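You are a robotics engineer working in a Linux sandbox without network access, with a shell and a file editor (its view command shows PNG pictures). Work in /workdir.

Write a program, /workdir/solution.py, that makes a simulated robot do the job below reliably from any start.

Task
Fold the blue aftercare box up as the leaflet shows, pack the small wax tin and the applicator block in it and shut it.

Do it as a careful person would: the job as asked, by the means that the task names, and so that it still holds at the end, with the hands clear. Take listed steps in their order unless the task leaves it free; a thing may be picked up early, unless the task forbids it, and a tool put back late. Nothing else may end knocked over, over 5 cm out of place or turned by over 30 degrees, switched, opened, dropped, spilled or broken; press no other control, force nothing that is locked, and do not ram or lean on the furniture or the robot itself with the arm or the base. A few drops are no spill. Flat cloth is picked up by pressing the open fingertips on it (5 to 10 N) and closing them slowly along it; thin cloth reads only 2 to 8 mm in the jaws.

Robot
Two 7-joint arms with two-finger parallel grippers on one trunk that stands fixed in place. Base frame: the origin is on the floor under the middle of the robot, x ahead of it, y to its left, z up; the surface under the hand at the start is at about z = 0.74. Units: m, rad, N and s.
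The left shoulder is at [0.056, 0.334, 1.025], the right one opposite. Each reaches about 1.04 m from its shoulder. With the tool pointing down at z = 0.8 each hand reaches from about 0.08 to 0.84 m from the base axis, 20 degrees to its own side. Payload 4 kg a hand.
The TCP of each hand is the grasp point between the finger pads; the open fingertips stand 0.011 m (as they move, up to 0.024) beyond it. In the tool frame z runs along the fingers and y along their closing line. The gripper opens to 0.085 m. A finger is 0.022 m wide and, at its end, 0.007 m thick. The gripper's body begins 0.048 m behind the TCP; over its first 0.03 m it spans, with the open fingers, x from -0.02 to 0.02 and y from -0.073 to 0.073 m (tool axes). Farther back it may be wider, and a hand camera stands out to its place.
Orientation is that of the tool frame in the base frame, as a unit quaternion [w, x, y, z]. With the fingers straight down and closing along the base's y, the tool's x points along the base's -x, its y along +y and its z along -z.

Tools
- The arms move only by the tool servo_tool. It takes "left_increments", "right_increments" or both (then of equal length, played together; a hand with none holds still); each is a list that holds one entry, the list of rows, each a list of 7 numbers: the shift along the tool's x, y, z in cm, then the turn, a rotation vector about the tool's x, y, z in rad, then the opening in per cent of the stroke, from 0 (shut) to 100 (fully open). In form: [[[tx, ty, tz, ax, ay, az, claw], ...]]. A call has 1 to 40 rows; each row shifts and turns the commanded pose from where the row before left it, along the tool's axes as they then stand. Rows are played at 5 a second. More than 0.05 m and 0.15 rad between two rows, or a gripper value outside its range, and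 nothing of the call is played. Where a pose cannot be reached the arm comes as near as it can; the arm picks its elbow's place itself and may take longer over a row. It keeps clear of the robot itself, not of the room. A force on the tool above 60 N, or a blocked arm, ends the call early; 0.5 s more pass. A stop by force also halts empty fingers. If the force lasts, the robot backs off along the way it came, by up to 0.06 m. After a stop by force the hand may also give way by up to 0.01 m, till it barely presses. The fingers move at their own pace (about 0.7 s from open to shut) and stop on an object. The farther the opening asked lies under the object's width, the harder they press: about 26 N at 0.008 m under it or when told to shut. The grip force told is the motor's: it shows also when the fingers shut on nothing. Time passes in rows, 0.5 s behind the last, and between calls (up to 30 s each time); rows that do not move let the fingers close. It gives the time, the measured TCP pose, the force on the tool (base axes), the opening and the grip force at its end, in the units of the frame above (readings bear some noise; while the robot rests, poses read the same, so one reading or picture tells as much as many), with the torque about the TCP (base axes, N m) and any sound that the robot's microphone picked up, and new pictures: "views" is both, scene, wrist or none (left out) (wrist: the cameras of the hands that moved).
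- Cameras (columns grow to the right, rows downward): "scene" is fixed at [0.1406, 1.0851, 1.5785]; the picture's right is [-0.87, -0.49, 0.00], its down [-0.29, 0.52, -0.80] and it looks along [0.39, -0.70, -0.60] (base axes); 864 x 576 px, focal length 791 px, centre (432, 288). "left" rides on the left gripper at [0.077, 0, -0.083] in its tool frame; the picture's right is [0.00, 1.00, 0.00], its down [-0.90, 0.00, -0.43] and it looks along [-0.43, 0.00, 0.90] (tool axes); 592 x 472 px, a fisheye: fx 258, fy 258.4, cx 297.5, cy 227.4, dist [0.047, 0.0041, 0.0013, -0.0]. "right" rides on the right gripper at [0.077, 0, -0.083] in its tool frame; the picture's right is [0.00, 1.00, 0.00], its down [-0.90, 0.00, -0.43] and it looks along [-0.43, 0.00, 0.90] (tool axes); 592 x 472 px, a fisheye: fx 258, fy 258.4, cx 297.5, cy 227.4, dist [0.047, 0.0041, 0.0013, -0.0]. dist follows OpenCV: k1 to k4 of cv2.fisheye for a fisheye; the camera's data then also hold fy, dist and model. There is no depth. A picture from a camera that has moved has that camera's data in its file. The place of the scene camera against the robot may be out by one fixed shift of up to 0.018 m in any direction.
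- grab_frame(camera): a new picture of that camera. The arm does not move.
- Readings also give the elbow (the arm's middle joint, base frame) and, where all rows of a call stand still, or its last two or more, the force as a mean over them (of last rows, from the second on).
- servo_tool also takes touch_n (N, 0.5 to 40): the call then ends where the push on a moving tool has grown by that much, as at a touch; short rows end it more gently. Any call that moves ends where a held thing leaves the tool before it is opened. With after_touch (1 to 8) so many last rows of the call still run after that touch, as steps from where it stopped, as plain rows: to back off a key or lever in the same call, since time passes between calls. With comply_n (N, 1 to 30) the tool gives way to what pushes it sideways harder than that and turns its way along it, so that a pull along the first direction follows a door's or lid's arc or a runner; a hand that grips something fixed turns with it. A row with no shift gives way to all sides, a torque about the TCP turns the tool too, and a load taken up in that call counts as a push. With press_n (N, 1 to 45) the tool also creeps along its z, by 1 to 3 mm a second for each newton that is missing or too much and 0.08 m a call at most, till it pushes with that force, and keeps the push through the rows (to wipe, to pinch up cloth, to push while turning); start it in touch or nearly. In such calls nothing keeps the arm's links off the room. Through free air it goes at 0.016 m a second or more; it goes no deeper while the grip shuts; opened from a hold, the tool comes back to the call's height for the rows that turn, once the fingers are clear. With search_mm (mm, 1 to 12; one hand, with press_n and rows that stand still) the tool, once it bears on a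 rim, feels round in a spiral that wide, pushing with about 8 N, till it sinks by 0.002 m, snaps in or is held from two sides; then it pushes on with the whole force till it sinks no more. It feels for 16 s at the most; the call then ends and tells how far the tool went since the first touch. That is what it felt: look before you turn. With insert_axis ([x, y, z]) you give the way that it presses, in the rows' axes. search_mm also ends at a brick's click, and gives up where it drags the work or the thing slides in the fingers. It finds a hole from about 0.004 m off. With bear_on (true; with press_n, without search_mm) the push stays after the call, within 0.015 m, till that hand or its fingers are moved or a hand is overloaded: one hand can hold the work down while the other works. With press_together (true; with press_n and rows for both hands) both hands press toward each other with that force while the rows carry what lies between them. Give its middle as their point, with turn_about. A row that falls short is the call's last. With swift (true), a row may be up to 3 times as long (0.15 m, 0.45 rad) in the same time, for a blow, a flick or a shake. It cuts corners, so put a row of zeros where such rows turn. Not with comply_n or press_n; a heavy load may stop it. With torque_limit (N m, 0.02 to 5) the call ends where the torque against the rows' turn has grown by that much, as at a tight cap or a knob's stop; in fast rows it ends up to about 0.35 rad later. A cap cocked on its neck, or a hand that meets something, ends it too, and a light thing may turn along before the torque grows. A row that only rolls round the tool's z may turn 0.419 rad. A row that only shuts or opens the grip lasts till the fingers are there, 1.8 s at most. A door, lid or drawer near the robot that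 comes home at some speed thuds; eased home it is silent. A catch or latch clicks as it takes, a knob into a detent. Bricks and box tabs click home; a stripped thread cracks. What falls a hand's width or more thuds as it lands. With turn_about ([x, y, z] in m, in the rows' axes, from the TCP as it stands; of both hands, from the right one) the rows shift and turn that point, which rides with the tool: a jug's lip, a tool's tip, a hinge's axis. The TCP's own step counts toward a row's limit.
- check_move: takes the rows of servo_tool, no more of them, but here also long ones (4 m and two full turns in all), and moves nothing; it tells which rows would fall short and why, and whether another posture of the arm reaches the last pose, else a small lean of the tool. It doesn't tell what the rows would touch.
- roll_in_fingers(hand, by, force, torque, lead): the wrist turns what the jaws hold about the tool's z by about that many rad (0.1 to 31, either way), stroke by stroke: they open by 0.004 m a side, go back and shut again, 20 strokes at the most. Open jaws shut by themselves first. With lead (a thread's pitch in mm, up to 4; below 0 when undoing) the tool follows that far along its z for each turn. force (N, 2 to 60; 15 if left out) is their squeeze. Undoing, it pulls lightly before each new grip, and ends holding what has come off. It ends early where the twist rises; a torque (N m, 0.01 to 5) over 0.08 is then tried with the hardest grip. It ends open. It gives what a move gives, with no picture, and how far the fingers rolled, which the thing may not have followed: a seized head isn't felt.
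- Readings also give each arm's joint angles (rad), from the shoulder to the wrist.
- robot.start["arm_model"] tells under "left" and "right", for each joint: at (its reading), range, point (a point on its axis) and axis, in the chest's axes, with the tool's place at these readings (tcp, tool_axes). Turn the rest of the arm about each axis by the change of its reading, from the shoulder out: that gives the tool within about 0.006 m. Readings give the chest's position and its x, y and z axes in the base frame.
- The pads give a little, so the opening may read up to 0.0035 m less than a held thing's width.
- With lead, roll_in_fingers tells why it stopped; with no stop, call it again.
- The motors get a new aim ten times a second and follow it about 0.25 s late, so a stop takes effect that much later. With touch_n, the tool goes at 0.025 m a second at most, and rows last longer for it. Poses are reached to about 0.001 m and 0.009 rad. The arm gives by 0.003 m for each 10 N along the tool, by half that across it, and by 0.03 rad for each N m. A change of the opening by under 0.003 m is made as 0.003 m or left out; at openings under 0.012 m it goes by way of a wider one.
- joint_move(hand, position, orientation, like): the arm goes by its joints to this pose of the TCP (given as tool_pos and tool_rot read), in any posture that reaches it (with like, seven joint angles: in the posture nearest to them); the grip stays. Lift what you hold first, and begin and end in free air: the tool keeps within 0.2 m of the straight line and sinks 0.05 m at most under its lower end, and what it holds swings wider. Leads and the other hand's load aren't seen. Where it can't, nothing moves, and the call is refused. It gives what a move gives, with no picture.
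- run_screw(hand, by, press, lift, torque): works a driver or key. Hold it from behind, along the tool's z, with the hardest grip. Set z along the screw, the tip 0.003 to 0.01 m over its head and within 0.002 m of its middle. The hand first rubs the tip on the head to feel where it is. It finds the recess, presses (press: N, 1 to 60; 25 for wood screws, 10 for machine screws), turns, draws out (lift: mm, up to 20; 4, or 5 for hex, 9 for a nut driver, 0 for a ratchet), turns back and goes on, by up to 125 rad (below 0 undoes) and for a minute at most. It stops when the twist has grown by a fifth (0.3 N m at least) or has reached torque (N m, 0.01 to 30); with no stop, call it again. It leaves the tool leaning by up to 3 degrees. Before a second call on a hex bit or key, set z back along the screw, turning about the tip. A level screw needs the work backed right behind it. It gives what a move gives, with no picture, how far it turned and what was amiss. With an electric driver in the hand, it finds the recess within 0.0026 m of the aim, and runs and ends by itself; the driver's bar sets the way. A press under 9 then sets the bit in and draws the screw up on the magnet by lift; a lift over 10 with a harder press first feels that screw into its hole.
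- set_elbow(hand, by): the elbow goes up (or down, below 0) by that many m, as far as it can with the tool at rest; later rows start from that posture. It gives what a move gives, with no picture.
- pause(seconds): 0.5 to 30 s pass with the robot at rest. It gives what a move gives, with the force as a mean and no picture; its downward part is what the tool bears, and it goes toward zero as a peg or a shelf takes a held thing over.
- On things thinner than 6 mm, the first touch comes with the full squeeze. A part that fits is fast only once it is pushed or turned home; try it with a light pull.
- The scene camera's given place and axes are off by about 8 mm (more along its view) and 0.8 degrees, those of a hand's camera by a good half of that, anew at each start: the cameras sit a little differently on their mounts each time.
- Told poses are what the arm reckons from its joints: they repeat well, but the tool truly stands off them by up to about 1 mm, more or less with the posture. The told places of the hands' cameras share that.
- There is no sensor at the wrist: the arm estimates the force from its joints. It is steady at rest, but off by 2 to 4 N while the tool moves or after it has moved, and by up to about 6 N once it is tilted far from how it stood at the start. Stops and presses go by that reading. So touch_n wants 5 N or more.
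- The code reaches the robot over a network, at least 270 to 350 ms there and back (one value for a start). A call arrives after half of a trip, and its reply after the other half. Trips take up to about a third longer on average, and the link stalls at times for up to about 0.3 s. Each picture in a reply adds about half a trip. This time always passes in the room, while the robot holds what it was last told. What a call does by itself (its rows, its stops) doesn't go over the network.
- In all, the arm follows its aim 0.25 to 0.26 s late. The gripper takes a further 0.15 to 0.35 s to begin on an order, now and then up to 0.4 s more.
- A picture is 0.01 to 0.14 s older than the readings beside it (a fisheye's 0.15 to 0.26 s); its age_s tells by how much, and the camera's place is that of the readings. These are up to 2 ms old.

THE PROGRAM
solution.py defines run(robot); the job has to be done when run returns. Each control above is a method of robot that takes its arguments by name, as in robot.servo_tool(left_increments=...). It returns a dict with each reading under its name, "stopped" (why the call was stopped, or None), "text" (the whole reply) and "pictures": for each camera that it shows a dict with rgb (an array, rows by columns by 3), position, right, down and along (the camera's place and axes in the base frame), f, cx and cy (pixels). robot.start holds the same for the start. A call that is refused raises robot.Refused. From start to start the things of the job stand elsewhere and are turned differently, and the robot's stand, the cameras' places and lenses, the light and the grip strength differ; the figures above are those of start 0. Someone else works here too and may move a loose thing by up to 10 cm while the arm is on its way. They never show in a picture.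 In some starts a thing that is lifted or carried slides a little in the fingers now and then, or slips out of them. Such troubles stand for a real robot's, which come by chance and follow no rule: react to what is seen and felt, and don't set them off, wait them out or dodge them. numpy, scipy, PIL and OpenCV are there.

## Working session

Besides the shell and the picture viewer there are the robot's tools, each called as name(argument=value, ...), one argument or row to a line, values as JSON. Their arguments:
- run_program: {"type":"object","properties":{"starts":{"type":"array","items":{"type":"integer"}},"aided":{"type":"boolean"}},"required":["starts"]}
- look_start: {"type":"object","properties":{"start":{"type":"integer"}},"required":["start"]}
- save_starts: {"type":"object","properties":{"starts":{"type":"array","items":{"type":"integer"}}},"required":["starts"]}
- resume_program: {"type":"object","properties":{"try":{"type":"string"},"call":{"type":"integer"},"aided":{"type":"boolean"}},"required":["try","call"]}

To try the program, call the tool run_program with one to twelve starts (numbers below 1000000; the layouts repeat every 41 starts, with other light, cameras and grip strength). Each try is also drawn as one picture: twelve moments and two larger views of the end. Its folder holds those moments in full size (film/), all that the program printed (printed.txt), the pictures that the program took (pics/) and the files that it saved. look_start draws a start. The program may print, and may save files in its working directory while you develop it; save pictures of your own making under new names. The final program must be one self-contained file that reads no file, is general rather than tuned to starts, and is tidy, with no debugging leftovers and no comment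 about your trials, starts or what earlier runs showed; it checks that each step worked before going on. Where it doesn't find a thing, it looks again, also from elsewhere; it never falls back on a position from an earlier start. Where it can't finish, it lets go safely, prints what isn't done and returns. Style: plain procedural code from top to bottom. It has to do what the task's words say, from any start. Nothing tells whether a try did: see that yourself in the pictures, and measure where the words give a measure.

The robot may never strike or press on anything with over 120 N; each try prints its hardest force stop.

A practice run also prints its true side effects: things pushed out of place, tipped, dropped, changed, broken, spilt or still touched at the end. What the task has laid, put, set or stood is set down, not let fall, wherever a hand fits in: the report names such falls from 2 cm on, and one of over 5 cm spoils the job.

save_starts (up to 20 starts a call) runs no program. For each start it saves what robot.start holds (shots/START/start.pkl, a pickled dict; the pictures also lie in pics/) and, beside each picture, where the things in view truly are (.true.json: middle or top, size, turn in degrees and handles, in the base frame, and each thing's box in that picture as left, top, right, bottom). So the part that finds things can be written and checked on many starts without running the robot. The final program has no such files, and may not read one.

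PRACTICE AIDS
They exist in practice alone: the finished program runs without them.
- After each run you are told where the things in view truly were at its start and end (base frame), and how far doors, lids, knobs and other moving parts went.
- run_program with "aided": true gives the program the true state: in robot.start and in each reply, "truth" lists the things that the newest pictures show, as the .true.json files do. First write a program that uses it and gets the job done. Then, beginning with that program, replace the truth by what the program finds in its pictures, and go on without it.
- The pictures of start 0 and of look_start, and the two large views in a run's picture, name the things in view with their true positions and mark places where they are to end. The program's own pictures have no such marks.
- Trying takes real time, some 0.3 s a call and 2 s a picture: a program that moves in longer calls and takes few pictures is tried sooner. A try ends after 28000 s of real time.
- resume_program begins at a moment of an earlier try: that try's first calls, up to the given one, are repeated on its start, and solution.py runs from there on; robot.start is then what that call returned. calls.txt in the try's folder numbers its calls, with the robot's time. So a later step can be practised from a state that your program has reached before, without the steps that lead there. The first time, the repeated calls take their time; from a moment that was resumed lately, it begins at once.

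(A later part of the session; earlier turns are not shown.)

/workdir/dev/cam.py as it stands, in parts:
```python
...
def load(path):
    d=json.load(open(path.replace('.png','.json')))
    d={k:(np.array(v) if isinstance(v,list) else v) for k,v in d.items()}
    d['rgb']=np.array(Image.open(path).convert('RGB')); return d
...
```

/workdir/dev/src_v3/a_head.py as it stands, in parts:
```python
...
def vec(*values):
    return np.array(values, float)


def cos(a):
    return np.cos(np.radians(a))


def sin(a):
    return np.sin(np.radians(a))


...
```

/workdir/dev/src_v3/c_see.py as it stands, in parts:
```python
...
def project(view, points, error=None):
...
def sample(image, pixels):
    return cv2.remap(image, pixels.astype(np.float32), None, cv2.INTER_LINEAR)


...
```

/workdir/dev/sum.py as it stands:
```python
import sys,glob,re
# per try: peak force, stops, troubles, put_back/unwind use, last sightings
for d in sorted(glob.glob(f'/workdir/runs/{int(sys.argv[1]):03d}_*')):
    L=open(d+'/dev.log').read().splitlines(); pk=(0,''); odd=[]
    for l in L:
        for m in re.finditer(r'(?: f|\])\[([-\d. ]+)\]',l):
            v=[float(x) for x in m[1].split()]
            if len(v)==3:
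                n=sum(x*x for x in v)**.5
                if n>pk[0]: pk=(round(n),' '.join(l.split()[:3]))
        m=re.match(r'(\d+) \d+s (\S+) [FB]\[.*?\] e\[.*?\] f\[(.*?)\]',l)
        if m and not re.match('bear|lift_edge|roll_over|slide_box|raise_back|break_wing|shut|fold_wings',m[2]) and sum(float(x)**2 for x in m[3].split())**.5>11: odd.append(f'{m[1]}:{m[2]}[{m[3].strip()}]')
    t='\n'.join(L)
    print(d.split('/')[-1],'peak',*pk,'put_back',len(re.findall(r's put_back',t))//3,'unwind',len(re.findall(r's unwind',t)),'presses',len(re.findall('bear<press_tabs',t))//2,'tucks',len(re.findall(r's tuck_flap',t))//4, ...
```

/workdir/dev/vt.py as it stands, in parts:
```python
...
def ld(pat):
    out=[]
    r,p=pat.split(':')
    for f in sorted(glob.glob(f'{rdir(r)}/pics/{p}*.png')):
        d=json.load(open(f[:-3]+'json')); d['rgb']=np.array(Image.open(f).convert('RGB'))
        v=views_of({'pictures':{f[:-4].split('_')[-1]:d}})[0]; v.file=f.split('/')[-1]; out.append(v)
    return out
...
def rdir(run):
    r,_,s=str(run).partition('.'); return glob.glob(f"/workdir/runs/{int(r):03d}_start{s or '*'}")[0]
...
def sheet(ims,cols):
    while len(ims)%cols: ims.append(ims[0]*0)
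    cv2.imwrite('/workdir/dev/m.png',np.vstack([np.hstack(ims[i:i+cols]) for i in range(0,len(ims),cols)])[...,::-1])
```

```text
truly, parts that move: blue aftercare box left side turns from 90 (shut) to 0 (open) degrees: -0 at the start, -0 to 146.8 on the way, 89.4 at the end; blue aftercare box left back ear turns from 90 (shut) to 0 (open) degrees: 0 at the start, -27.9 to 157.6 on the way, 89.5 at the end; blue aftercare box back wall turns from 90 (shut) to 0 (open) degrees: -0 at the start, -0.5 to 90.6 on the way, 87.6 at the end; blue aftercare box left front ear turns from 90 (shut) to 0 (open) degrees: -0 at the start, -27.9 to 158.7 on the way, 89.6 at the end; blue aftercare box left lid wing turns from 90 (shut) to 0 (open) degrees: 0 at the start, 0 to 164.1 on the way, 97.1 at the end; blue aftercare box lid turns from 90 (shut) to 0 (open) degrees: 0 at the start, 0 to 93.1 on the way, 93.1 at the end; blue aftercare box front wall turns from 90 (shut) to 0 (open) degrees: -0 at the start, -0 to 91.6 on the way, 89.4 at the end; blue aftercare box inner wall turns from 90 (shut) to 0 (open) degrees: 0 at the start, -7 to 123.3 on the way, 90.2 at the end
The box is folded, packed and shut.

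start 31: the program ran to its end; ended at 728 s after 190 calls; force stops 0; side effects: none; picture: runs/099_start31/film.png
truly, at the start (base frame, m): blue aftercare box middle [0.625, 0.091, 0.741], turned 9.0 degrees; small wax tin middle [0.776, -0.106, 0.749], turned 3.0 degrees; blue aftercare box inside top [0.624, 0.093, 0.743], turned 9.0 degrees; applicator block middle [0.605, -0.168, 0.749], turned -163.0 degrees; blue aftercare box left lid wing middle [0.501, 0.287, 0.741], turned to 0.0 degrees (shut 90.0, open 0.0); blue aftercare box left back ear middle [0.508, 0.181, 0.741], turned to 0.0 degrees (shut 90.0, open 0.0); blue aftercare box lid middle [0.593, 0.298, 0.741], turned to 0.0 degrees (shut 90.0, open 0.0); blue aftercare box back wall middle [0.608, 0.197, 0.741], turned to -0.0 degrees (shut 90.0, open 0.0); blue aftercare box left side middle [0.524, 0.076, 0.741], turned to -0.0 degrees (shut 90.0, open 0.0); blue aftercare box lid flap middle [0.578, 0.394, 0.741], turned to 0.0 degrees (shut 90.0, open 0.0); blue aftercare box right lid wing middle [0.683, 0.315, 0.741], turned to 0.0 degrees (shut 90.0, open 0.0); blue aftercare box right back ear middle [0.709, 0.213, 0.741], turned to 0.0 degrees (shut 90.0, open 0.0); blue aftercare box right side middle [0.726, 0.107, 0.741], turned to -0.0 degrees (shut 90.0, open 0.0); blue aftercare box left front ear middle [0.541, -0.031, 0.741], turned to -0.0 degrees (shut 90.0, open 0.0); blue aftercare box inner wall middle [0.65, -0.071, 0.741], turned to 0.0 degrees (shut 90.0, open 0.0); blue aftercare box front wall middle [0.641, -0.015, 0.741], turned to -0.0 degrees (shut 90.0, open 0.0)
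truly, at the end (base frame, m): blue aftercare box inside top [0.54, 0.092, 0.743], turned 2.0 degrees; blue aftercare box wall top middle [0.542, 0.012, 0.793], turned to 88.4 degrees (shut 90.0, open 0.0); blue aftercare box lid flap middle [0.542, 0.02, 0.77], turned to 86.7 degrees (shut 90.0, open 0.0); blue aftercare box front wall middle [0.542, 0.008, 0.767], turned to 89.4 degrees (shut 90.0, open 0.0); blue aftercare box inner wall middle [0.542, 0.016, 0.768], turned to 90.8 degrees (shut 90.0, open 0.0); blue aftercare box lid middle [0.54, 0.097, 0.792], turned to 93.1 degrees (shut 90.0, open 0.0); blue aftercare box right lid wing middle [0.61, 0.096, 0.772], turned to 95.2 degrees (shut 90.0, open 0.0); blue aftercare box left lid wing middle [0.47, 0.092, 0.772], turned to 95.0 degrees (shut 90.0, open 0.0); blue aftercare box right side middle [0.617, 0.092, 0.767], turned to 89.4 degrees (shut 90.0, open 0.0); blue aftercare box left side middle [0.463, 0.088, 0.767], turned to 89.4 degrees (shut 90.0, open 0.0); blue aftercare box back wall middle [0.538, 0.173, 0.767], turned to 87.6 degrees (shut 90.0, open 0.0)
truly, parts that move: blue aftercare box left lid wing turns from 90 (shut) to 0 (open) degrees: 0 at the start, 0 to 160.4 on the way, 95 at the end; blue aftercare box left back ear turns from 90 (shut) to 0 (open) degrees: 0 at the start, -27.9 to 157.3 on the way, 89.5 at the end; blue aftercare box lid turns from 90 (shut) to 0 (open) degrees: 0 at the start, 0 to 93.1 on the way, 93.1 at the end; blue aftercare box back wall turns from 90 (shut) to 0 (open) degrees: -0 at the start, -0.2 to 90.6 on the way, 87.6 at the end; blue aftercare box left side turns from 90 (shut) to 0 (open) degrees: -0 at the start, -0 to 146.9 on the way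, 89.4 at the end; blue aftercare box lid flap turns from 90 (shut) to 0 (open) degrees: 0 at the start, -1.3 to 103.8 on the way, 86.7 at the end; blue aftercare box right lid wing turns from 90 (shut) to 0 (open) degrees: 0 at the start, -0.2 to 160.7 on the way, 95.2 at the end; blue aftercare box right back ear turns from 90 (shut) to 0 (open) degrees: 0 at the start, -26.3 to 158.3 on the way, 89.5 at the end
The box is folded, packed and shut.

start 32: the program ran to its end; ended at 768 s after 202 calls; force stops 0; side effects: none; picture: runs/099_start32/film.png
truly, at the start (base frame, m): blue aftercare box middle [0.597, 0.194, 0.741], turned 32.0 degrees; small wax tin middle [0.53, -0.14, 0.749], turned 176.0 degrees; blue aftercare box inside top [0.596, 0.196, 0.743], turned 32.0 degrees; applicator block middle [0.682, -0.153, 0.749], turned -171.0 degrees; blue aftercare box back wall middle [0.541, 0.286, 0.741], turned to -0.0 degrees (shut 90.0, open 0.0); blue aftercare box left back ear middle [0.454, 0.232, 0.741], turned to 0.0 degrees (shut 90.0, open 0.0); blue aftercare box lid middle [0.487, 0.372, 0.741], turned to 0.0 degrees (shut 90.0, open 0.0); blue aftercare box right back ear middle [0.628, 0.339, 0.741], turned to 0.0 degrees (shut 90.0, open 0.0); blue aftercare box left lid wing middle [0.408, 0.327, 0.741], turned to 0.0 degrees (shut 90.0, open 0.0); blue aftercare box left side middle [0.51, 0.141, 0.741], turned to -0.0 degrees (shut 90.0, open 0.0); blue aftercare box right lid wing middle [0.564, 0.423, 0.741], turned to 0.0 degrees (shut 90.0, open 0.0); blue aftercare box right side middle [0.684, 0.248, 0.741], turned to -0.0 degrees (shut 90.0, open 0.0); blue aftercare box lid flap middle [0.436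, 0.455, 0.741], turned to 0.0 degrees (shut 90.0, open 0.0); blue aftercare box front wall middle [0.654, 0.103, 0.741], turned to -0.0 degrees (shut 90.0, open 0.0); blue aftercare box left front ear middle [0.567, 0.049, 0.741], turned to -0.0 degrees (shut 90.0, open 0.0); blue aftercare box right front ear middle [0.74, 0.156, 0.741], turned to -0.0 degrees (shut 90.0, open 0.0)
truly, at the end (base frame, m): blue aftercare box inside top [0.538, 0.153, 0.743], turned 2.0 degrees; blue aftercare box wall top middle [0.54, 0.073, 0.793], turned to 87.6 degrees (shut 90.0, open 0.0); blue aftercare box front wall middle [0.54, 0.069, 0.767], turned to 89.4 degrees (shut 90.0, open 0.0); blue aftercare box lid flap middle [0.54, 0.081, 0.77], turned to 86.6 degrees (shut 90.0, open 0.0); blue aftercare box inner wall middle [0.54, 0.076, 0.768], turned to 91.6 degrees (shut 90.0, open 0.0); blue aftercare box lid middle [0.538, 0.158, 0.792], turned to 93.1 degrees (shut 90.0, open 0.0); blue aftercare box left lid wing middle [0.468, 0.153, 0.772], turned to 97.2 degrees (shut 90.0, open 0.0); blue aftercare box right lid wing middle [0.608, 0.157, 0.772], turned to 95.5 degrees (shut 90.0, open 0.0); blue aftercare box left side middle [0.461, 0.149, 0.767], turned to 89.4 degrees (shut 90.0, open 0.0); blue aftercare box right side middle [0.614, 0.153, 0.767], turned to 89.4 degrees (shut 90.0, open 0.0); blue aftercare box back wall middle [0.535, 0.234, 0.767], turned to 87.6 degrees (shut 90.0, open 0.0); leaflet middle [0.898, 0.242, 0.873], turned -91.0 degrees
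truly, parts that move: blue aftercare box back wall turns from 90 (shut) to 0 (open) degrees: -0 at the start, -0.3 to 90.6 on the way, 87.6 at the end; blue aftercare box left back ear turns from 90 (shut) to 0 (open) degrees: 0 at the start, -30.1 to 157.4 on the way, 89.5 at the end; blue aftercare box lid turns from 90 (shut) to 0 (open) degrees: 0 at the start, 0 to 93.1 on the way, 93.1 at the end; blue aftercare box right back ear turns from 90 (shut) to 0 (open) degrees: 0 at the start, -26.9 to 156.8 on the way, 89.5 at the end; blue aftercare box left lid wing turns from 90 (shut) to 0 (open) degrees: 0 at the start, 0 to 164 on the way, 97.2 at the end; blue aftercare box left side turns from 90 (shut) to 0 (open) degrees: -0 at the start, -0 to 147.4 on the way, 89.4 at the end; blue aftercare box right lid wing turns from 90 (shut) to 0 (open) degrees: 0 at the start, 0 to 161 on the way, 95.5 at the end; blue aftercare box right side turns from 90 (shut) to 0 (open) degrees: -0 at the start, -0 to 146 on the way, 89.4 at the end
The box is folded, packed and shut.

start 33: the program ran to its end; ended at 788 s after 207 calls; force stops 0; side effects: none; picture: runs/099_start33/film.png
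truly, at the start (base frame, m): blue aftercare box middle [0.556, 0.157, 0.741], turned 14.0 degrees; small wax tin middle [0.667, -0.139, 0.749], turned -68.0 degrees; blue aftercare box inside top [0.555, 0.158, 0.743], turned 14.0 degrees; applicator block middle [0.824, -0.034, 0.749], turned 64.0 degrees; blue aftercare box lid middle [0.505, 0.36, 0.741], turned to 0.0 degrees (shut 90.0, open 0.0); blue aftercare box right lid wing middle [0.593, 0.385, 0.741], turned to 0.0 degrees (shut 90.0, open 0.0); blue aftercare box back wall middle [0.53, 0.261, 0.741], turned to -0.0 degrees (shut 90.0, open 0.0); blue aftercare box lid flap middle [0.481, 0.454, 0.741], turned to 0.0 degrees (shut 90.0, open 0.0); blue aftercare box left lid wing middle [0.415, 0.34, 0.741], turned to 0.0 degrees (shut 90.0, open 0.0); blue aftercare box right back ear middle [0.629, 0.285, 0.741], turned to 0.0 degrees (shut 90.0, open 0.0); blue aftercare box left back ear middle [0.431, 0.235, 0.741], turned to 0.0 degrees (shut 90.0, open 0.0); blue aftercare box right side middle [0.655, 0.182, 0.741], turned to -0.0 degrees (shut 90.0, open 0.0); blue aftercare box left side middle [0.457, 0.132, 0.741], turned to -0.0 degrees (shut 90.0, open 0.0); blue aftercare box front wall middle [0.582, 0.053, 0.741], turned to -0.0 degrees (shut 90.0, open 0.0); leaflet middle [0.907, 0.267, 0.873], turned -87.0 degrees; blue aftercare box right front ear middle [0.681, 0.078, 0.741], turned to -0.0 degrees (shut 90.0, open 0.0)
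truly, at the end (base frame, m): blue aftercare box inside top [0.538, 0.084, 0.743], turned 4.0 degrees; blue aftercare box wall top middle [0.544, 0.004, 0.793], turned to 87.3 degrees (shut 90.0, open 0.0); blue aftercare box front wall middle [0.544, 0.0, 0.767], turned to 89.4 degrees (shut 90.0, open 0.0); blue aftercare box lid flap middle [0.543, 0.012, 0.77], turned to 86.6 degrees (shut 90.0, open 0.0); blue aftercare box inner wall middle [0.543, 0.007, 0.768], turned to 91.9 degrees (shut 90.0, open 0.0); blue aftercare box lid middle [0.537, 0.089, 0.792], turned to 93.1 degrees (shut 90.0, open 0.0); blue aftercare box left lid wing middle [0.469, 0.081, 0.772], turned to 98.1 degrees (shut 90.0, open 0.0); blue aftercare box right lid wing middle [0.607, 0.091, 0.772], turned to 96.0 degrees (shut 90.0, open 0.0); blue aftercare box left side middle [0.461, 0.076, 0.767], turned to 89.4 degrees (shut 90.0, open 0.0); blue aftercare box right side middle [0.615, 0.087, 0.767], turned to 89.4 degrees (shut 90.0, open 0.0); blue aftercare box back wall middle [0.532, 0.164, 0.767], turned to 87.6 degrees (shut 90.0, open 0.0)
truly, parts that move: blue aftercare box lid turns from 90 (shut) to 0 (open) degrees: 0 at the start, 0 to 93.1 on the way, 93.1 at the end; blue aftercare box right lid wing turns from 90 (shut) to 0 (open) degrees: 0 at the start, -0.1 to 162 on the way, 96 at the end; blue aftercare box back wall turns from 90 (shut) to 0 (open) degrees: -0 at the start, -0.3 to 90.5 on the way, 87.6 at the end; blue aftercare box lid flap turns from 90 (shut) to 0 (open) degrees: 0 at the start, -1.2 to 101.1 on the way, 86.6 at the end; blue aftercare box left lid wing turns from 90 (shut) to 0 (open) degrees: 0 at the start, 0 to 165.8 on the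 way, 98.1 at the end; blue aftercare box right back ear turns from 90 (shut) to 0 (open) degrees: 0 at the start, -27.9 to 156.6 on the way, 89.5 at the end; blue aftercare box left back ear turns from 90 (shut) to 0 (open) degrees: 0 at the start, -28 to 157.9 on the way, 89.5 at the end; blue aftercare box right side turns from 90 (shut) to 0 (open) degrees: -0 at the start, -0 to 146.5 on the way, 89.4 at the end
Trying to pack the block: the block is no longer where it was
The box is folded, packed and shut.

start 34: the program ran to its end; ended at 779 s after 206 calls; force stops 0; side effects: none; picture: runs/099_start34/film.png
truly, at the start (base frame, m): blue aftercare box middle [0.671, 0.13, 0.741], turned -8.0 degrees; small wax tin middle [0.56, -0.155, 0.749], turned 128.0 degrees; blue aftercare box inside top [0.671, 0.132, 0.743], turned -8.0 degrees; applicator block middle [0.66, -0.31, 0.749], turned -73.0 degrees; blue aftercare box left side middle [0.57, 0.144, 0.741], turned to -0.0 degrees (shut 90.0, open 0.0); blue aftercare box inner wall middle [0.648, -0.033, 0.741], turned to 0.0 degrees (shut 90.0, open 0.0); blue aftercare box left front ear middle [0.555, 0.038, 0.741], turned to -0.0 degrees (shut 90.0, open 0.0); blue aftercare box left back ear middle [0.585, 0.25, 0.741], turned to 0.0 degrees (shut 90.0, open 0.0); blue aftercare box wall top middle [0.652, -0.005, 0.741], turned to -0.0 degrees (shut 90.0, open 0.0); blue aftercare box front wall middle [0.656, 0.024, 0.741], turned to -0.0 degrees (shut 90.0, open 0.0); blue aftercare box left lid wing middle [0.61, 0.353, 0.741], turned to 0.0 degrees (shut 90.0, open 0.0); blue aftercare box back wall middle [0.686, 0.236, 0.741], turned to -0.0 degrees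 (shut 90.0, open 0.0)
truly, at the end (base frame, m): blue aftercare box inside top [0.549, 0.123, 0.743], turned -1.0 degrees; blue aftercare box wall top middle [0.547, 0.042, 0.793], turned to 86.5 degrees (shut 90.0, open 0.0); blue aftercare box lid flap middle [0.547, 0.051, 0.77], turned to 86.8 degrees (shut 90.0, open 0.0); blue aftercare box front wall middle [0.547, 0.039, 0.767], turned to 89.4 degrees (shut 90.0, open 0.0); blue aftercare box inner wall middle [0.547, 0.046, 0.768], turned to 92.6 degrees (shut 90.0, open 0.0); blue aftercare box lid middle [0.549, 0.128, 0.792], turned to 92.9 degrees (shut 90.0, open 0.0); blue aftercare box left lid wing middle [0.48, 0.126, 0.772], turned to 99.4 degrees (shut 90.0, open 0.0); blue aftercare box right lid wing middle [0.618, 0.123, 0.772], turned to 98.8 degrees (shut 90.0, open 0.0); blue aftercare box right side middle [0.626, 0.119, 0.767], turned to 89.3 degrees (shut 90.0, open 0.0); blue aftercare box left side middle [0.472, 0.123, 0.767], turned to 89.3 degrees (shut 90.0, open 0.0); blue aftercare box back wall middle [0.551, 0.203, 0.767], turned to 87.6 degrees (shut 90.0, open 0.0); leaflet middle [0.945, 0.142, 0.873], turned -86.0 degrees
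truly, parts that move: blue aftercare box left side turns from 90 (shut) to 0 (open) degrees: -0 at the start, -0 to 147.1 on the way, 89.3 at the end; blue aftercare box inner wall turns from 90 (shut) to 0 (open) degrees: 0 at the start, -6.7 to 122.6 on the way, 92.6 at the end; blue aftercare box left front ear turns from 90 (shut) to 0 (open) degrees: -0 at the start, -28.7 to 159.6 on the way, 89.6 at the end; blue aftercare box left back ear turns from 90 (shut) to 0 (open) degrees: 0 at the start, -28.6 to 157.5 on the way, 89.5 at the end; blue aftercare box wall top turns from 90 (shut) to 0 (open) degrees: -0 at the start, -2.7 to 88.2 on the way, 86.5 at the end; blue aftercare box front wall turns from 90 (shut) to 0 (open) degrees: -0 at the start, -0 to 91 on the way, 89.4 at the end; blue aftercare box left lid wing turns from 90 (shut) to 0 (open) degrees: 0 at the start, 0 to 168 on the way, 99.4 at the end; blue aftercare box back wall turns from 90 (shut) to 0 (open) degrees: -0 at the start, -1.4 to 90.6 on the way, 87.6 at the end
Trying to pack the tin: stopped in row 7 (right hand): the held thing left the tool; the commanded pose is now the measured one
The box is folded, packed and shut.

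start 35: the program ran to its end; ended at 742 s after 193 calls; force stops 0; side effects: none; picture: runs/099_start35/film.png
truly, at the start (base frame, m): blue aftercare box middle [0.532, 0.131, 0.741], turned -29.0 degrees; small wax tin middle [0.706, -0.159, 0.749], turned 110.0 degrees; blue aftercare box inside top [0.533, 0.132, 0.743], turned -29.0 degrees; applicator block middle [0.489, -0.188, 0.749], turned -23.0 degrees; blue aftercare box left side middle [0.443, 0.181, 0.741], turned to -0.0 degrees (shut 90.0, open 0.0); blue aftercare box left back ear middle [0.495, 0.274, 0.741], turned to 0.0 degrees (shut 90.0, open 0.0); blue aftercare box left front ear middle [0.391, 0.087, 0.741], turned to -0.0 degrees (shut 90.0, open 0.0); blue aftercare box back wall middle [0.585, 0.224, 0.741], turned to -0.0 degrees (shut 90.0, open 0.0); blue aftercare box front wall middle [0.48, 0.037, 0.741], turned to -0.0 degrees (shut 90.0, open 0.0); blue aftercare box right front ear middle [0.569, -0.013, 0.741], turned to -0.0 degrees (shut 90.0, open 0.0); blue aftercare box wall top middle [0.466, 0.012, 0.741], turned to -0.0 degrees (shut 90.0, open 0.0); blue aftercare box inner wall middle [0.452, -0.013, 0.741], turned to 0.0 degrees (shut 90.0, open 0.0); blue aftercare box left lid wing middle [0.556, 0.361, 0.741], turned to 0.0 degrees (shut 90.0, open 0.0); blue aftercare box right side middle [0.621, 0.081, 0.741], turned to -0.0 degrees (shut 90.0, open 0.0); blue aftercare box lid middle [0.635, 0.313, 0.741], turned to 0.0 degrees (shut 90.0, open 0.0); blue aftercare box right back ear middle [0.673, 0.174, 0.741], turned to 0.0 degrees (shut 90.0, open 0.0)
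truly, at the end (base frame, m): blue aftercare box middle [0.529, 0.119, 0.741], turned -7.0 degrees; blue aftercare box inside top [0.529, 0.121, 0.743], turned -7.0 degrees; blue aftercare box wall top middle [0.519, 0.041, 0.793], turned to 88.2 degrees (shut 90.0, open 0.0); blue aftercare box front wall middle [0.519, 0.038, 0.767], turned to 89.4 degrees (shut 90.0, open 0.0); blue aftercare box lid flap middle [0.52, 0.049, 0.769], turned to 86.5 degrees (shut 90.0, open 0.0); blue aftercare box inner wall middle [0.52, 0.045, 0.768], turned to 91.0 degrees (shut 90.0, open 0.0); blue aftercare box lid middle [0.529, 0.126, 0.791], turned to 93.3 degrees (shut 90.0, open 0.0); blue aftercare box right lid wing middle [0.599, 0.114, 0.772], turned to 95.5 degrees (shut 90.0, open 0.0); blue aftercare box left lid wing middle [0.46, 0.131, 0.772], turned to 98.1 degrees (shut 90.0, open 0.0); blue aftercare box right side middle [0.605, 0.11, 0.767], turned to 89.4 degrees (shut 90.0, open 0.0); blue aftercare box left side middle [0.452, 0.128, 0.767], turned to 89.4 degrees (shut 90.0, open 0.0); blue aftercare box back wall middle [0.539, 0.201, 0.767], turned to 87.6 degrees (shut 90.0, open 0.0); leaflet middle [0.885, 0.256, 0.873], turned -97.0 degrees
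truly, parts that move: blue aftercare box left side turns from 90 (shut) to 0 (open) degrees: -0 at the start, -0 to 147.9 on the way, 89.4 at the end; blue aftercare box left back ear turns from 90 (shut) to 0 (open) degrees: 0 at the start, -32 to 157.3 on the way, 89.4 at the end; blue aftercare box left front ear turns from 90 (shut) to 0 (open) degrees: -0 at the start, -32 to 158.9 on the way, 89.6 at the end; blue aftercare box back wall turns from 90 (shut) to 0 (open) degrees: -0 at the start, -0.5 to 90.6 on the way, 87.6 at the end; blue aftercare box front wall turns from 90 (shut) to 0 (open) degrees: -0 at the start, -0 to 91 on the way, 89.4 at the end; blue aftercare box right front ear turns from 90 (shut) to 0 (open) degrees: -0 at the start, -25.3 to 159.5 on the way, 89.6 at the end; blue aftercare box wall top turns from 90 (shut) to 0 (open) degrees: -0 at the start, -2.5 to 89.5 on the way, 88.2 at the end; blue aftercare box inner wall turns from 90 (shut) to 0 (open) degrees: 0 at the start, -6.3 to 123.2 on the way, 91 at the end
The box is folded, packed and shut.

start 37: the program ran to its end; ended at 734 s after 192 calls; force stops 0; side effects: none; picture: runs/099_start37/film.png
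truly, at the start (base frame, m): blue aftercare box middle [0.559, 0.187, 0.741], turned 7.0 degrees; small wax tin middle [0.618, -0.05, 0.749], turned -156.0 degrees; blue aftercare box inside top [0.559, 0.189, 0.743], turned 7.0 degrees; applicator block middle [0.731, -0.129, 0.749], turned 178.0 degrees; blue aftercare box left back ear middle [0.445, 0.281, 0.741], turned to 0.0 degrees (shut 90.0, open 0.0); blue aftercare box back wall middle [0.546, 0.294, 0.741], turned to -0.0 degrees (shut 90.0, open 0.0); blue aftercare box left side middle [0.458, 0.175, 0.741], turned to -0.0 degrees (shut 90.0, open 0.0); blue aftercare box left lid wing middle [0.443, 0.387, 0.741], turned to 0.0 degrees (shut 90.0, open 0.0); blue aftercare box lid middle [0.534, 0.395, 0.741], turned to 0.0 degrees (shut 90.0, open 0.0); blue aftercare box right back ear middle [0.648, 0.306, 0.741], turned to 0.0 degrees (shut 90.0, open 0.0); blue aftercare box left front ear middle [0.471, 0.068, 0.741], turned to -0.0 degrees (shut 90.0, open 0.0); blue aftercare box right side middle [0.661, 0.2, 0.741], turned to -0.0 degrees (shut 90.0, open 0.0); blue aftercare box front wall middle [0.572, 0.081, 0.741], turned to -0.0 degrees (shut 90.0, open 0.0); blue aftercare box right lid wing middle [0.625, 0.409, 0.741], turned to 0.0 degrees (shut 90.0, open 0.0); blue aftercare box wall top middle [0.576, 0.052, 0.741], turned to -0.0 degrees (shut 90.0, open 0.0); blue aftercare box lid flap middle [0.522, 0.492, 0.741], turned to 0.0 degrees (shut 90.0, open 0.0)
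truly, at the end (base frame, m): blue aftercare box inside top [0.533, 0.168, 0.743], turned -2.0 degrees; blue aftercare box wall top middle [0.53, 0.088, 0.793], turned to 88.1 degrees (shut 90.0, open 0.0); blue aftercare box lid flap middle [0.53, 0.096, 0.77], turned to 86.8 degrees (shut 90.0, open 0.0); blue aftercare box front wall middle [0.53, 0.084, 0.767], turned to 89.4 degrees (shut 90.0, open 0.0); blue aftercare box inner wall middle [0.53, 0.091, 0.768], turned to 91.1 degrees (shut 90.0, open 0.0); blue aftercare box lid middle [0.533, 0.173, 0.792], turned to 92.9 degrees (shut 90.0, open 0.0); blue aftercare box right lid wing middle [0.603, 0.168, 0.772], turned to 94.3 degrees (shut 90.0, open 0.0); blue aftercare box left lid wing middle [0.464, 0.172, 0.772], turned to 98.4 degrees (shut 90.0, open 0.0); blue aftercare box right side middle [0.61, 0.163, 0.767], turned to 89.3 degrees (shut 90.0, open 0.0); blue aftercare box left side middle [0.456, 0.169, 0.767], turned to 89.3 degrees (shut 90.0, open 0.0); blue aftercare box back wall middle [0.536, 0.249, 0.767], turned to 87.6 degrees (shut 90.0, open 0.0)
truly, parts that move: blue aftercare box left back ear turns from 90 (shut) to 0 (open) degrees: 0 at the start, -27.9 to 157.3 on the way, 89.4 at the end; blue aftercare box back wall turns from 90 (shut) to 0 (open) degrees: -0 at the start, -0.8 to 90.6 on the way, 87.6 at the end; blue aftercare box left side turns from 90 (shut) to 0 (open) degrees: -0 at the start, -0 to 146.9 on the way, 89.3 at the end; blue aftercare box left lid wing turns from 90 (shut) to 0 (open) degrees: 0 at the start, 0 to 166.4 on the way, 98.4 at the end; blue aftercare box lid turns from 90 (shut) to 0 (open) degrees: 0 at the start, 0 to 92.9 on the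 way, 92.9 at the end; blue aftercare box right back ear turns from 90 (shut) to 0 (open) degrees: 0 at the start, -27.3 to 156.7 on the way, 89.5 at the end; blue aftercare box left front ear turns from 90 (shut) to 0 (open) degrees: -0 at the start, -27.9 to 158.3 on the way, 89.6 at the end; blue aftercare box right side turns from 90 (shut) to 0 (open) degrees: -0 at the start, -0 to 146.2 on the way, 89.3 at the end
The box is folded, packed and shut.

start 39: the program ran to its end; ended at 760 s after 196 calls; force stops 0; side effects: none; picture: runs/099_start39/film.png
truly, at the start (base frame, m): blue aftercare box middle [0.627, 0.046, 0.741], turned -5.0 degrees; small wax tin middle [0.817, -0.063, 0.749], turned -140.0 degrees; blue aftercare box inside top [0.627, 0.048, 0.743], turned -5.0 degrees; applicator block middle [0.774, -0.19, 0.749], turned 13.0 degrees; blue aftercare box left back ear middle [0.536, 0.162, 0.741], turned to 0.0 degrees (shut 90.0, open 0.0); blue aftercare box left side middle [0.526, 0.055, 0.741], turned to -0.0 degrees (shut 90.0, open 0.0); blue aftercare box left lid wing middle [0.556, 0.266, 0.741], turned to 0.0 degrees (shut 90.0, open 0.0); blue aftercare box back wall middle [0.637, 0.153, 0.741], turned to -0.0 degrees (shut 90.0, open 0.0); blue aftercare box lid middle [0.647, 0.254, 0.741], turned to 0.0 degrees (shut 90.0, open 0.0); blue aftercare box left front ear middle [0.516, -0.052, 0.741], turned to -0.0 degrees (shut 90.0, open 0.0); blue aftercare box right back ear middle [0.739, 0.143, 0.741], turned to 0.0 degrees (shut 90.0, open 0.0); blue aftercare box lid flap middle [0.656, 0.351, 0.741], turned to 0.0 degrees (shut 90.0, open 0.0); blue aftercare box right lid wing middle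 [0.738, 0.249, 0.741], turned to 0.0 degrees (shut 90.0, open 0.0); blue aftercare box front wall middle [0.617, -0.061, 0.741], turned to -0.0 degrees (shut 90.0, open 0.0); blue aftercare box right side middle [0.729, 0.036, 0.741], turned to -0.0 degrees (shut 90.0, open 0.0); blue aftercare box wall top middle [0.615, -0.09, 0.741], turned to -0.0 degrees (shut 90.0, open 0.0)
truly, at the end (base frame, m): blue aftercare box inside top [0.555, 0.121, 0.743], turned -1.0 degrees; blue aftercare box wall top middle [0.553, 0.041, 0.793], turned to 87.5 degrees (shut 90.0, open 0.0); blue aftercare box front wall middle [0.553, 0.037, 0.767], turned to 89.4 degrees (shut 90.0, open 0.0); blue aftercare box lid flap middle [0.553, 0.049, 0.769], turned to 86.4 degrees (shut 90.0, open 0.0); blue aftercare box inner wall middle [0.553, 0.044, 0.768], turned to 91.7 degrees (shut 90.0, open 0.0); blue aftercare box lid middle [0.555, 0.126, 0.791], turned to 93.3 degrees (shut 90.0, open 0.0); blue aftercare box right lid wing middle [0.625, 0.122, 0.772], turned to 95.3 degrees (shut 90.0, open 0.0); blue aftercare box left lid wing middle [0.485, 0.125, 0.772], turned to 95.9 degrees (shut 90.0, open 0.0); blue aftercare box right side middle [0.631, 0.118, 0.767], turned to 89.4 degrees (shut 90.0, open 0.0); blue aftercare box left side middle [0.478, 0.121, 0.767], turned to 89.4 degrees (shut 90.0, open 0.0); blue aftercare box back wall middle [0.556, 0.202, 0.767], turned to 87.6 degrees (shut 90.0, open 0.0); leaflet middle [0.979, 0.152, 0.873], turned -88.0 degrees
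truly, parts that move: blue aftercare box left back ear turns from 90 (shut) to 0 (open) degrees: 0 at the start, -27.9 to 156.9 on the way, 89.5 at the end; blue aftercare box left side turns from 90 (shut) to 0 (open) degrees: -0 at the start, -0.1 to 146.9 on the way, 89.4 at the end; blue aftercare box left lid wing turns from 90 (shut) to 0 (open) degrees: 0 at the start, 0 to 162.2 on the way, 95.9 at the end; blue aftercare box back wall turns from 90 (shut) to 0 (open) degrees: -0 at the start, -0.8 to 90.6 on the way, 87.6 at the end; blue aftercare box lid turns from 90 (shut) to 0 (open) degrees: 0 at the start, 0 to 93.3 on the way, 93.3 at the end; blue aftercare box left front ear turns from 90 (shut) to 0 (open) degrees: -0 at the start, -27.9 to 159.4 on the way, 89.6 at the end; blue aftercare box right back ear turns from 90 (shut) to 0 (open) degrees: 0 at the start, -24.6 to 156.9 on the way, 89.5 at the end; blue aftercare box lid flap turns from 90 (shut) to 0 (open) degrees: 0 at the start, -1.3 to 101.4 on the way, 86.4 at the end
The box is folded, packed and shut.

start 40: the program ran to its end; ended at 751 s after 195 calls; force stops 0; side effects: none; picture: runs/099_start40/film.png
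truly, at the start (base frame, m): blue aftercare box middle [0.622, 0.172, 0.741], turned 22.0 degrees; small wax tin middle [0.457, -0.061, 0.749], turned -126.0 degrees; blue aftercare box inside top [0.621, 0.174, 0.743], turned 22.0 degrees; applicator block middle [0.565, -0.099, 0.749], turned -113.0 degrees; blue aftercare box left back ear middle [0.488, 0.234, 0.741], turned to 0.0 degrees (shut 90.0, open 0.0); blue aftercare box back wall middle [0.583, 0.272, 0.741], turned to -0.0 degrees (shut 90.0, open 0.0); blue aftercare box left lid wing middle [0.459, 0.337, 0.741], turned to 0.0 degrees (shut 90.0, open 0.0); blue aftercare box left side middle [0.527, 0.135, 0.741], turned to -0.0 degrees (shut 90.0, open 0.0); blue aftercare box lid middle [0.545, 0.367, 0.741], turned to 0.0 degrees (shut 90.0, open 0.0); blue aftercare box right back ear middle [0.678, 0.309, 0.741], turned to 0.0 degrees (shut 90.0, open 0.0); blue aftercare box left front ear middle [0.566, 0.035, 0.741], turned to -0.0 degrees (shut 90.0, open 0.0); blue aftercare box right lid wing middle [0.629, 0.404, 0.741], turned to 0.0 degrees (shut 90.0, open 0.0); blue aftercare box lid flap middle [0.509, 0.458, 0.741], turned to 0.0 degrees (shut 90.0, open 0.0); blue aftercare box right side middle [0.717, 0.21, 0.741], turned to -0.0 degrees (shut 90.0, open 0.0); blue aftercare box front wall middle [0.661, 0.073, 0.741], turned to -0.0 degrees (shut 90.0, open 0.0); blue aftercare box wall top middle [0.672, 0.046, 0.741], turned to -0.0 degrees (shut 90.0, open 0.0)
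truly, at the end (base frame, m): blue aftercare box inside top [0.527, 0.172, 0.743], turned -2.0 degrees; blue aftercare box wall top middle [0.525, 0.092, 0.793], turned to 88.0 degrees (shut 90.0, open 0.0); blue aftercare box front wall middle [0.525, 0.089, 0.767], turned to 89.4 degrees (shut 90.0, open 0.0); blue aftercare box lid flap middle [0.525, 0.1, 0.769], turned to 86.6 degrees (shut 90.0, open 0.0); blue aftercare box inner wall middle [0.525, 0.096, 0.768], turned to 91.2 degrees (shut 90.0, open 0.0); blue aftercare box lid middle [0.527, 0.178, 0.791], turned to 93.2 degrees (shut 90.0, open 0.0); blue aftercare box right lid wing middle [0.598, 0.172, 0.772], turned to 93.6 degrees (shut 90.0, open 0.0); blue aftercare box left lid wing middle [0.457, 0.177, 0.772], turned to 95.9 degrees (shut 90.0, open 0.0); blue aftercare box right side middle [0.604, 0.168, 0.767], turned to 89.4 degrees (shut 90.0, open 0.0); blue aftercare box left side middle [0.45, 0.173, 0.767], turned to 89.4 degrees (shut 90.0, open 0.0); blue aftercare box left back ear middle [0.482, 0.25, 0.767], turned to 89.5 degrees (shut 90.0, open 0.0); blue aftercare box back wall middle [0.53, 0.253, 0.767], turned to 87.6 degrees (shut 90.0, open 0.0); leaflet middle [0.88, 0.317, 0.873], turned -78.0 degrees
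truly, parts that move: blue aftercare box left back ear turns from 90 (shut) to 0 (open) degrees: 0 at the start, -29.9 to 157.9 on the way, 89.5 at the end; blue aftercare box back wall turns from 90 (shut) to 0 (open) degrees: -0 at the start, -0.4 to 90.6 on the way, 87.6 at the end; blue aftercare box left lid wing turns from 90 (shut) to 0 (open) degrees: 0 at the start, 0 to 162.1 on the way, 95.9 at the end; blue aftercare box left side turns from 90 (shut) to 0 (open) degrees: -0 at the start, -0 to 147.4 on the way, 89.4 at the end; blue aftercare box lid turns from 90 (shut) to 0 (open) degrees: 0 at the start, 0 to 93.2 on the way, 93.2 at the end; blue aftercare box right back ear turns from 90 (shut) to 0 (open) degrees: 0 at the start, -27.9 to 157.4 on the way, 89.5 at the end; blue aftercare box left front ear turns from 90 (shut) to 0 (open) degrees: -0 at the start, -29.9 to 158.2 on the way, 89.6 at the end; blue aftercare box right lid wing turns from 90 (shut) to 0 (open) degrees: 0 at the start, -0.1 to 158.1 on the way, 93.6 at the end
The box is folded, packed and shut.
```

```bash
cd /workdir; python3 dev/sum.py 99
```

```text
099_start26 peak 39 38 131s lift_edge<lift_side put_back 1 unwind 2 presses 1 tucks 1 odd 32:bend_side<fold_sides[-8 2 11] 43:bend_side<fold_sides[1 3 13]
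099_start28 peak 41 99 404s bear<press_tabs put_back 0 unwind 2 presses 1 tucks 1 odd 42:bend_side<fold_sides[-8 3 14] 53:bend_side<fold_sides[2 2 14]
099_start29 peak 40 97 370s bear<press_tabs put_back 0 unwind 2 presses 1 tucks 1 odd 40:bend_side<fold_sides[-6 4 12] 51:bend_side<fold_sides[2 5 15]
099_start31 peak 40 37 125s lift_edge<lift_side put_back 0 unwind 2 presses 1 tucks 1 odd 31:bend_side<fold_sides[-10  3 10] 42:bend_side<fold_sides[3 4 12]
099_start32 peak 41 105 395s bear<press_tabs put_back 0 unwind 2 presses 1 tucks 1 odd 46:bend_side<fold_sides[-6 2 12] 57:bend_side<fold_sides[3 3 12]
099_start33 peak 38 36 138s lift_edge<lift_side put_back 0 unwind 3 presses 1 tucks 1 odd 30:bend_side<fold_sides[-6 3 13] 41:bend_side<fold_sides[4 2 14]
099_start34 peak 37 90 354s bear<press_tabs put_back 0 unwind 3 presses 1 tucks 1 odd 32:bend_side<fold_sides[-8 2 11] 43:bend_side<fold_sides[1 2 12]
099_start35 peak 37 97 369s bear<press_tabs put_back 0 unwind 2 presses 1 tucks 1 odd 51:bend_side<fold_sides[2 -1 12]
099_start37 peak 38 90 352s bear<press_tabs put_back 0 unwind 2 presses 1 tucks 1 odd 31:bend_side<fold_sides[-6 -0 12] 42:bend_side<fold_sides[1 2 13]
099_start39 peak 40 88 358s bear<press_tabs put_back 0 unwind 2 presses 1 tucks 1 odd 31:bend_side<fold_sides[-8 2 12] 42:bend_side<fold_sides[3 0 15]
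099_start40 peak 43 99 378s bear<press_tabs put_back 0 unwind 2 presses 1 tucks 1 odd 40:bend_side<fold_sides[-8 2 15] 51:bend_side<fold_sides[1 3 16]
```

```bash
cd /workdir; grep -E "^==|put_back" runs/099_start26/dev.log | cut -c1-150; dev/l 99.34 "== pack_tin" 24 190; dev/l 99.33 "== pack_block" 24 170; ls dev/*.png; ls
```

```text
== set_out at call 0 [0. 0.] 0.0
== fold_sides at call 17 [502.   27.4] 4.8 [ 2.6  4.9 12.9 -0.1 -0.  -0.1] [ 1.8 -1.6 11.6 -0.2  0.1  0.1]
== fold_back_ears at call 47 [501.6  27.1] 4.6
== fold_front_ears at call 60 [500.8  27.8] 4.6
== raise_front at call 72 [501.4  26.1] 4.5
== lock_front at call 80 [501.4  26.1] 4.5
== raise_back at call 93 [501.4  26.1] 4.5
== fold_wings at call 105 [500.6  26.8] 4.7
140 559s stand_aside<put_back B[-135.2 423  277.3] e[-0.5 0.3 0.2] f[-1 1 -2] o60.4/0 
142 567s put_back F[-77.6 -9.6 43.1] e[0.4 0.4 0.1] f[ 0 -0 1] o2.8/26 
143 569s put_back F[-78.3 -9.5 45.8] e[-0.3 0.5 -0.2] f[-1 -1 0] o2.8/26 
144 572s put_back F[-78.7 -9.6 139.8] e[-0.7 0.4 -0.2] f[ 0 -1 1] o36.0/0 
== fold_flap at call 144 [508.  16.] 8.0
== pack_tin at call 160 [506.8  18.4] 7.9
== pack_block at call 178 [505.7  17.9] 7.8
== shut at call 196 [505.2  17.8] 7.6
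/workdir/runs/099_start34
== pack_tin at call 146 [549.5 127.6] -1.1
 J [0.6 0.7 0. 1.1 -0.4 1.2 -2.] [0.2 0.3 0.2 1.5 -0.1 1.4 0.1]
147 582s look_at_box<pack F[-2.8 -51.2 260.1] e[-1 0.8 -0.1] f[2 -1 0] o0.0/32 B[-69.2 188.9 310.9] e[0.4 0 -0.2] f[0 0 -1] o85.3/0 
148 584s look_at_box<pack F[-0.5 -111.7 164.6] e[-0.5 0.9 -0.1] f[2 -1 2] o69.8/0 B[-69.5 150.3 241] e[0.5 0.3 0] f[1 0 -2] o85.3/0 
 T box[-0.5 -0.6 1.] 0.1d t0
 SEE box[-0.1 0.3 1.] 0.1d t0 back 33/-99 lid 5/11
149 589s stand_aside<hand_for B[-224 320.3 276.8] e[1.4 0.4 -0.3] f[-1 -1 0] o60.5/0 
150 594s hover_over<pack F[-45.6 -305.9 231.1] e[-0.5 0.9 -0.3] f[0 -1 2] o0.0/29 
 T box[-0.1 0.3 1.] 0.1d t0
 SEE tin [560.4 -154.8] (array([0.4, 0.2]), -11, 0.749, 0)
151 597s take<pack F[16.9 -281 126.1] e[0 0.2 0.1] f[0 -3 1] o85.3/0 
 T box[-0.1 0.3 1.] 0.1d t0
 SEE tin [559.9 -155.3] (array([-0.1, -0.3]), -83, 0.749, 0)
152 599s take<pack F[16.2 -281.6 50.9] e[-0.2 0.1 -0.1] f[0 -2 1] o78.5/0 
 T box[-0.1 0.3 1.] 0.1d t0
 SEE tin [559.9 -155.3] (array([-0.1, -0.3]), 52, 0.749, 0)
153 602s take<pack F[16.9 -281.5 22.4] e[0.5 0.2 -0.5] f[0 -1 1] o78.5/0 
154 604s take<pack F[16.9 -281.6 23.1] e[0.5 0.1 0.2] f[1 -1 1] o55.4/41 
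155 606s carry<pack F[11.5 -196.9 46.6] e[11.5 -165.9 -50.8] f[0 0 0] o44.3/0 LEFT 7
 T box[-0.1 0.3 1.] 0.1d t0
== TROUBLE LEFT 7
156 609s release<clear_hands B[-225 320.8 276.7] e[0.4 0.9 -0.4] f[-1 1 0] o83.2/0 
157 610s let_go<release B[-224.4 321.9 286.8] e[0.7 1.1 0.1] f[0 0 -1] o83.2/0 
158 612s back_off<clear_hands B[-224.4 321.6 346.5] e[0.7 0.8 -0.2] f[-1 0 -2] o83.2/0 
/workdir/runs/099_start33
== pack_block at call 153 [536.5 87.] 3.8
 J [0.5 0.9 -0.5 1.1 0.4 1.2 0.7] [-0.3 0. 0.2 1.9 -0. 1.2 0.4]
154 616s look_at_box<pack F[1.6 -31.5 230.2] e[-0.3 -0.3 0.2] f[0 0 -1] o84.8/0 B[-181.6 376.2 277.2] e[-0.1 -0.8 0.1] f[0 -2 2] o60.2/0 
155 623s look_at_box<pack F[0 -112.7 164.1] e[0 -0.1 -0.6] f[2 0 0] o70.1/0 B[-70.4 149.2 240.7] e[-0.4 -0.8 -0.3] f[-1 -1 2] o84.8/0 
 T box[0.5 0. 1.] 0.2d t0
 SEE box[-0.6 1. 1.] -0.1d t0 back 33/-99 lid 6/11
156 627s stand_aside<hand_for B[-181.3 378.5 277.6] e[-0.5 -0.4 0.5] f[0 -1 1] o60.2/0 
157 632s hover_over<pack F[137.9 -179.5 230.5] e[0.3 1.9 0.3] f[2 -2 1] o0.0/30 
 T box[-0.6 1. 1.] -0.1d t0
 SEE block [826.8 -30.8] (array([2.8, 3.2]), -1, 0.749, 0)
158 635s slide_thing<take F[164 -173.6 110.7] e[0.3 0.3 0.6] f[0 1 0] o0.0/29 
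 T box[-0.6 1. 1.] -0.1d t0
 SEE block [826.1 -32.2] (array([2.1, 1.8]), -1, 0.749, 0)
159 637s slide_thing<take F[272.1 -140.7 55.4] e[0.7 0.5 0.3] f[0 -2 1] o0.0/30 
160 639s slide_thing<take F[271.8 -140.9 32.1] e[0.3 0.3 1] f[0 -2 1] o0.0/30 
== TROUBLE the block is no longer where it was
161 641s release<clear_hands B[-180.9 378.1 277.5] e[-0.1 -0.8 0.4] f[0 -1 1] o82.9/0 
162 642s let_go<release B[-180.7 377.2 288.2] e[0.1 -0.9 0.7] f[0 -1 -1] o82.9/0 
163 644s back_off<clear_hands B[-181 377.4 348.3] e[-0.2 -0.7 0.8] f[0 0 1] o82.9/0 
164 646s rise<clear_hands B[-180.7 377.6 347.9] e[0.2 -0.5 0.4] f[-1 0 1] o82.9/0 
165 647s let_go<release F[271.6 -142.1 42.3] e[-0.3 -1.2 0.2] f[1 -2 1] o0.0/30 
166 648s back_off<clear_hands F[232.6 -152.8 86.9] e[-0.7 0.2 0.6] f[-1 0 0] o0.0/30 
167 651s rise<clear_hands F[232.8 -152.7 261.1] e[-0.5 0.3 1.1] f[-1 0 0] o0.0/29 
168 655s unwind<clear_hands
dev/m.png
dev/m2.png
dev
pics
runs
shots
solution.py
src
start0
```

```bash
cd /workdir; dev/l 99.33 "^168 " 22 150 | grep -v " T box"; dev/l 99.26 "^12[6-9] " 30 150 | grep -E "SEE|fold_wings" | cut -c1-140; dev/l 99.34 "^158 " 30 150 | grep -E "SEE tin"; ls shots/28 shots/28/pics
```

```text
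/workdir/runs/099_start33
168 655s unwind<clear_hands
== pack_block at call 168 [537.6 86.] 4.1
 J [0.2 0.7 -0.3 1.2 0.4 0.5 -0.3] [-0.5 0.2 -0.7 1.6 0.2 1.4 1.3]
169 656s look_at_box<pack F[232.8 -152.7 261] e[-0.2 0.1 0.4] f[-1 0 0] o0.0/30 B[-81.1 219.8 319.6] e[-0.1 0.1 0.1] f[-1 0 0] o82.9/0 
170 661s look_at_box<pack F[0.3 -113.2 164.4] e[0.3 -0.6 -0.3] f[1 -2 0] o70.1/0 B[-70.9 150.3 242.1] e[-0.9 0.3 1.1] f[-1 0 2] o82.9/0 
 SEE box[-0.6 0.7 1.] -0.1d t0 back 32/-99 lid 7/11
171 665s stand_aside<hand_for B[-182.1 379.2 278.1] e[-1.1 0.8 1] f[-1 -1 0] o60.2/0 
172 671s hover_over<pack F[139.1 -182.5 229.6] e[0.6 0.6 -0.5] f[3 -1 1] o0.0/32 
 SEE block None None
173 675s surveys<<genexpr> F[-48.3 -138.9 291] e[-0.6 -0.6 0] f[1 -1 1] o85.1/0 B[-54.5 193 292.3] e[-0.6 0 1.3] f[0 -1 2] o84.8/0 
 SEE block [730.4 -37.2] (array([-0.6, -0.2]), -4, 0.749, 0)
174 678s stand_aside<hand_for B[-181.1 379.3 278.4] e[-0.1 0.8 1.3] f[0 0 2] o60.2/0 
175 682s hover_over<pack F[107.8 -163.5 231.3] e[-0.7 0.5 -0.1] f[-1 -1 2] o0.0/31 
 SEE block [732.6 -35.4] (array([1.6, 1.6]), 0, 0.749, 0)
176 684s slide_thing<take F[101.3 -166.2 111.2] e[0.1 -0.3 -0.2] f[-1 -1 2] o0.0/31 
 SEE block [733.1 -35.7] (array([2.1, 1.3]), -1, 0.749, 0)
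177 686s slide_thing<take F[185.6 -135.8 56.6] e[0 0.1 0.2] f[-1 -2 1] o0.0/31 
126 524s fold_wings B[-1.1 240.8 142] e[-1.1 0.9 -0.3] f[-1 0 -1] o2.8/26 
127 528s fold_wings B[0 304.9 207.5] e[0 0 0.2] f[-1 0 0] o50.4/0 
 SEE box[-1.2 0.8 1.] -0.7d t0 back 30/-99 lid 14/13 w- 99/98 w+ 98/-99
 SEE box[-1.5 0.2 1.] -0.8d t0 back 29/31 lid 15/-99 w- 98/98 w+ 98/-99
 SEE box[-0.2 0.4 1.] -0.3d t0 s- 90/89 s+ 90/89
 SEE box[-1.4 -0. 1.] 0.0d t0 back 28/29 lid 13/13 flap 2/0
 SEE tin [556.7 -117.9] (array([-0.3, 0.1]), 56, 0.749, 0)
 SEE tin [556.7 -117.9] (array([-0.3, 0.1]), 56, 0.749, 0)
 SEE tin [556.2 -117.9] (array([-0.8, 0.1]), 56, 0.749, 0)
shots/28:
pics
start.pkl

shots/28/pics:
000_left.json
000_left.png
000_left.true.json
000_right.json
000_right.png
000_right.true.json
000_scene.json
000_scene.png
000_scene.true.json
```

```bash
cd /workdir; ls runs | head -8; ls runs/001*/ runs/001*/pics runs/002*/pics | head -70 | tr '\n' ' '; ls dev | tr '\n' ' '
```

```text
004_start7
005_start7
006_start7
007_start7
008_start7
009_start7
010_start7
011_start7
build.py cam.py e1.py e10.py e10b.py e11.py e12.py e12b.py e13.py e14.py e14b.py e15.py e16.py e17.py e18.py e2.py e3.py e4.py e5.py e6.py e7.py e7b.py e7c.py e7d.py e8.py e8b.py e9.py ed.py final_v1.py geo.py hand.py harness.py l lib0.py lib1.py lib2.py m.png m2.png mont.py ratio.py src_v1 src_v2 src_v3 sum.py sumry.py t1.py t10.py t11.py t12.py t13.py t2.py t3.py t4.py t5.py t6.py t7.py t8.py t9.py top.py vt.py x1.py x2.py x20.py x3.py x40.py x41.py x42.py x43.py x44.py x45.py x46.py ls: cannot access 'runs/001*/': No such file or directory
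ls: cannot access 'runs/001*/pics': No such file or directory
ls: cannot access 'runs/002*/pics': No such file or directory
```

```bash
cd /workdir; cat > /tmp/a.py <<'E'
exec(open('/workdir/dev/vt.py').read())
best=[]
for r,c in (('99.28',(908,314,873)),('99.32',(898,242,873)),('99.35',(885,256,873)),('99.33',(907,267,873))):
    for f in sorted(glob.glob(rdir(r)+'/pics/*.json')):
        if 'true' in f: continue
        d=json.load(open(f)); 
        if 'position' not in d: continue
        v=np.array(c)-np.array(d['position'])*1000; dist=np.linalg.norm(v)
        a=np.degrees(np.arccos(v@d['along']/dist))
        if a<48 and 'scene' not in f: best.append((dist,a,r,f,c))
best.sort(); print(best[:3])
ims=[]
for dist,a,r,f,c in best[:1]+[(0,0,'99.28',rdir('99.28')+'/pics/000_scene.json',(908,314,873))]:
    v=ld(r+':'+f.split('/')[-1][:-5])[0]
    u,w=np.meshgrid(np.arange(-220,220,.5),np.arange(-160,160,.5))
    P=np.array(c)+u[...,None]*vec(0,-1,0)-w[...,None]*vec(sin(20),0,cos(20))
    ims.append(sample(v.data['rgb'],project(v,P)))
sheet(ims,2)
E
python3 /tmp/a.py
```

```text
[(np.float64(489.7001735756278), np.float64(41.83960825169236), '99.32', '/workdir/runs/099_start32/pics/000_left.json', (898, 242, 873)), (np.float64(536.4660939891728), np.float64(34.41868713108717), '99.33', '/workdir/runs/099_start33/pics/000_left.json', (907, 267, 873)), (np.float64(565.2668396430131), np.float64(41.76634196280394), '99.28', '/workdir/runs/099_start28/pics/000_left.json', (908, 314, 873))]
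```

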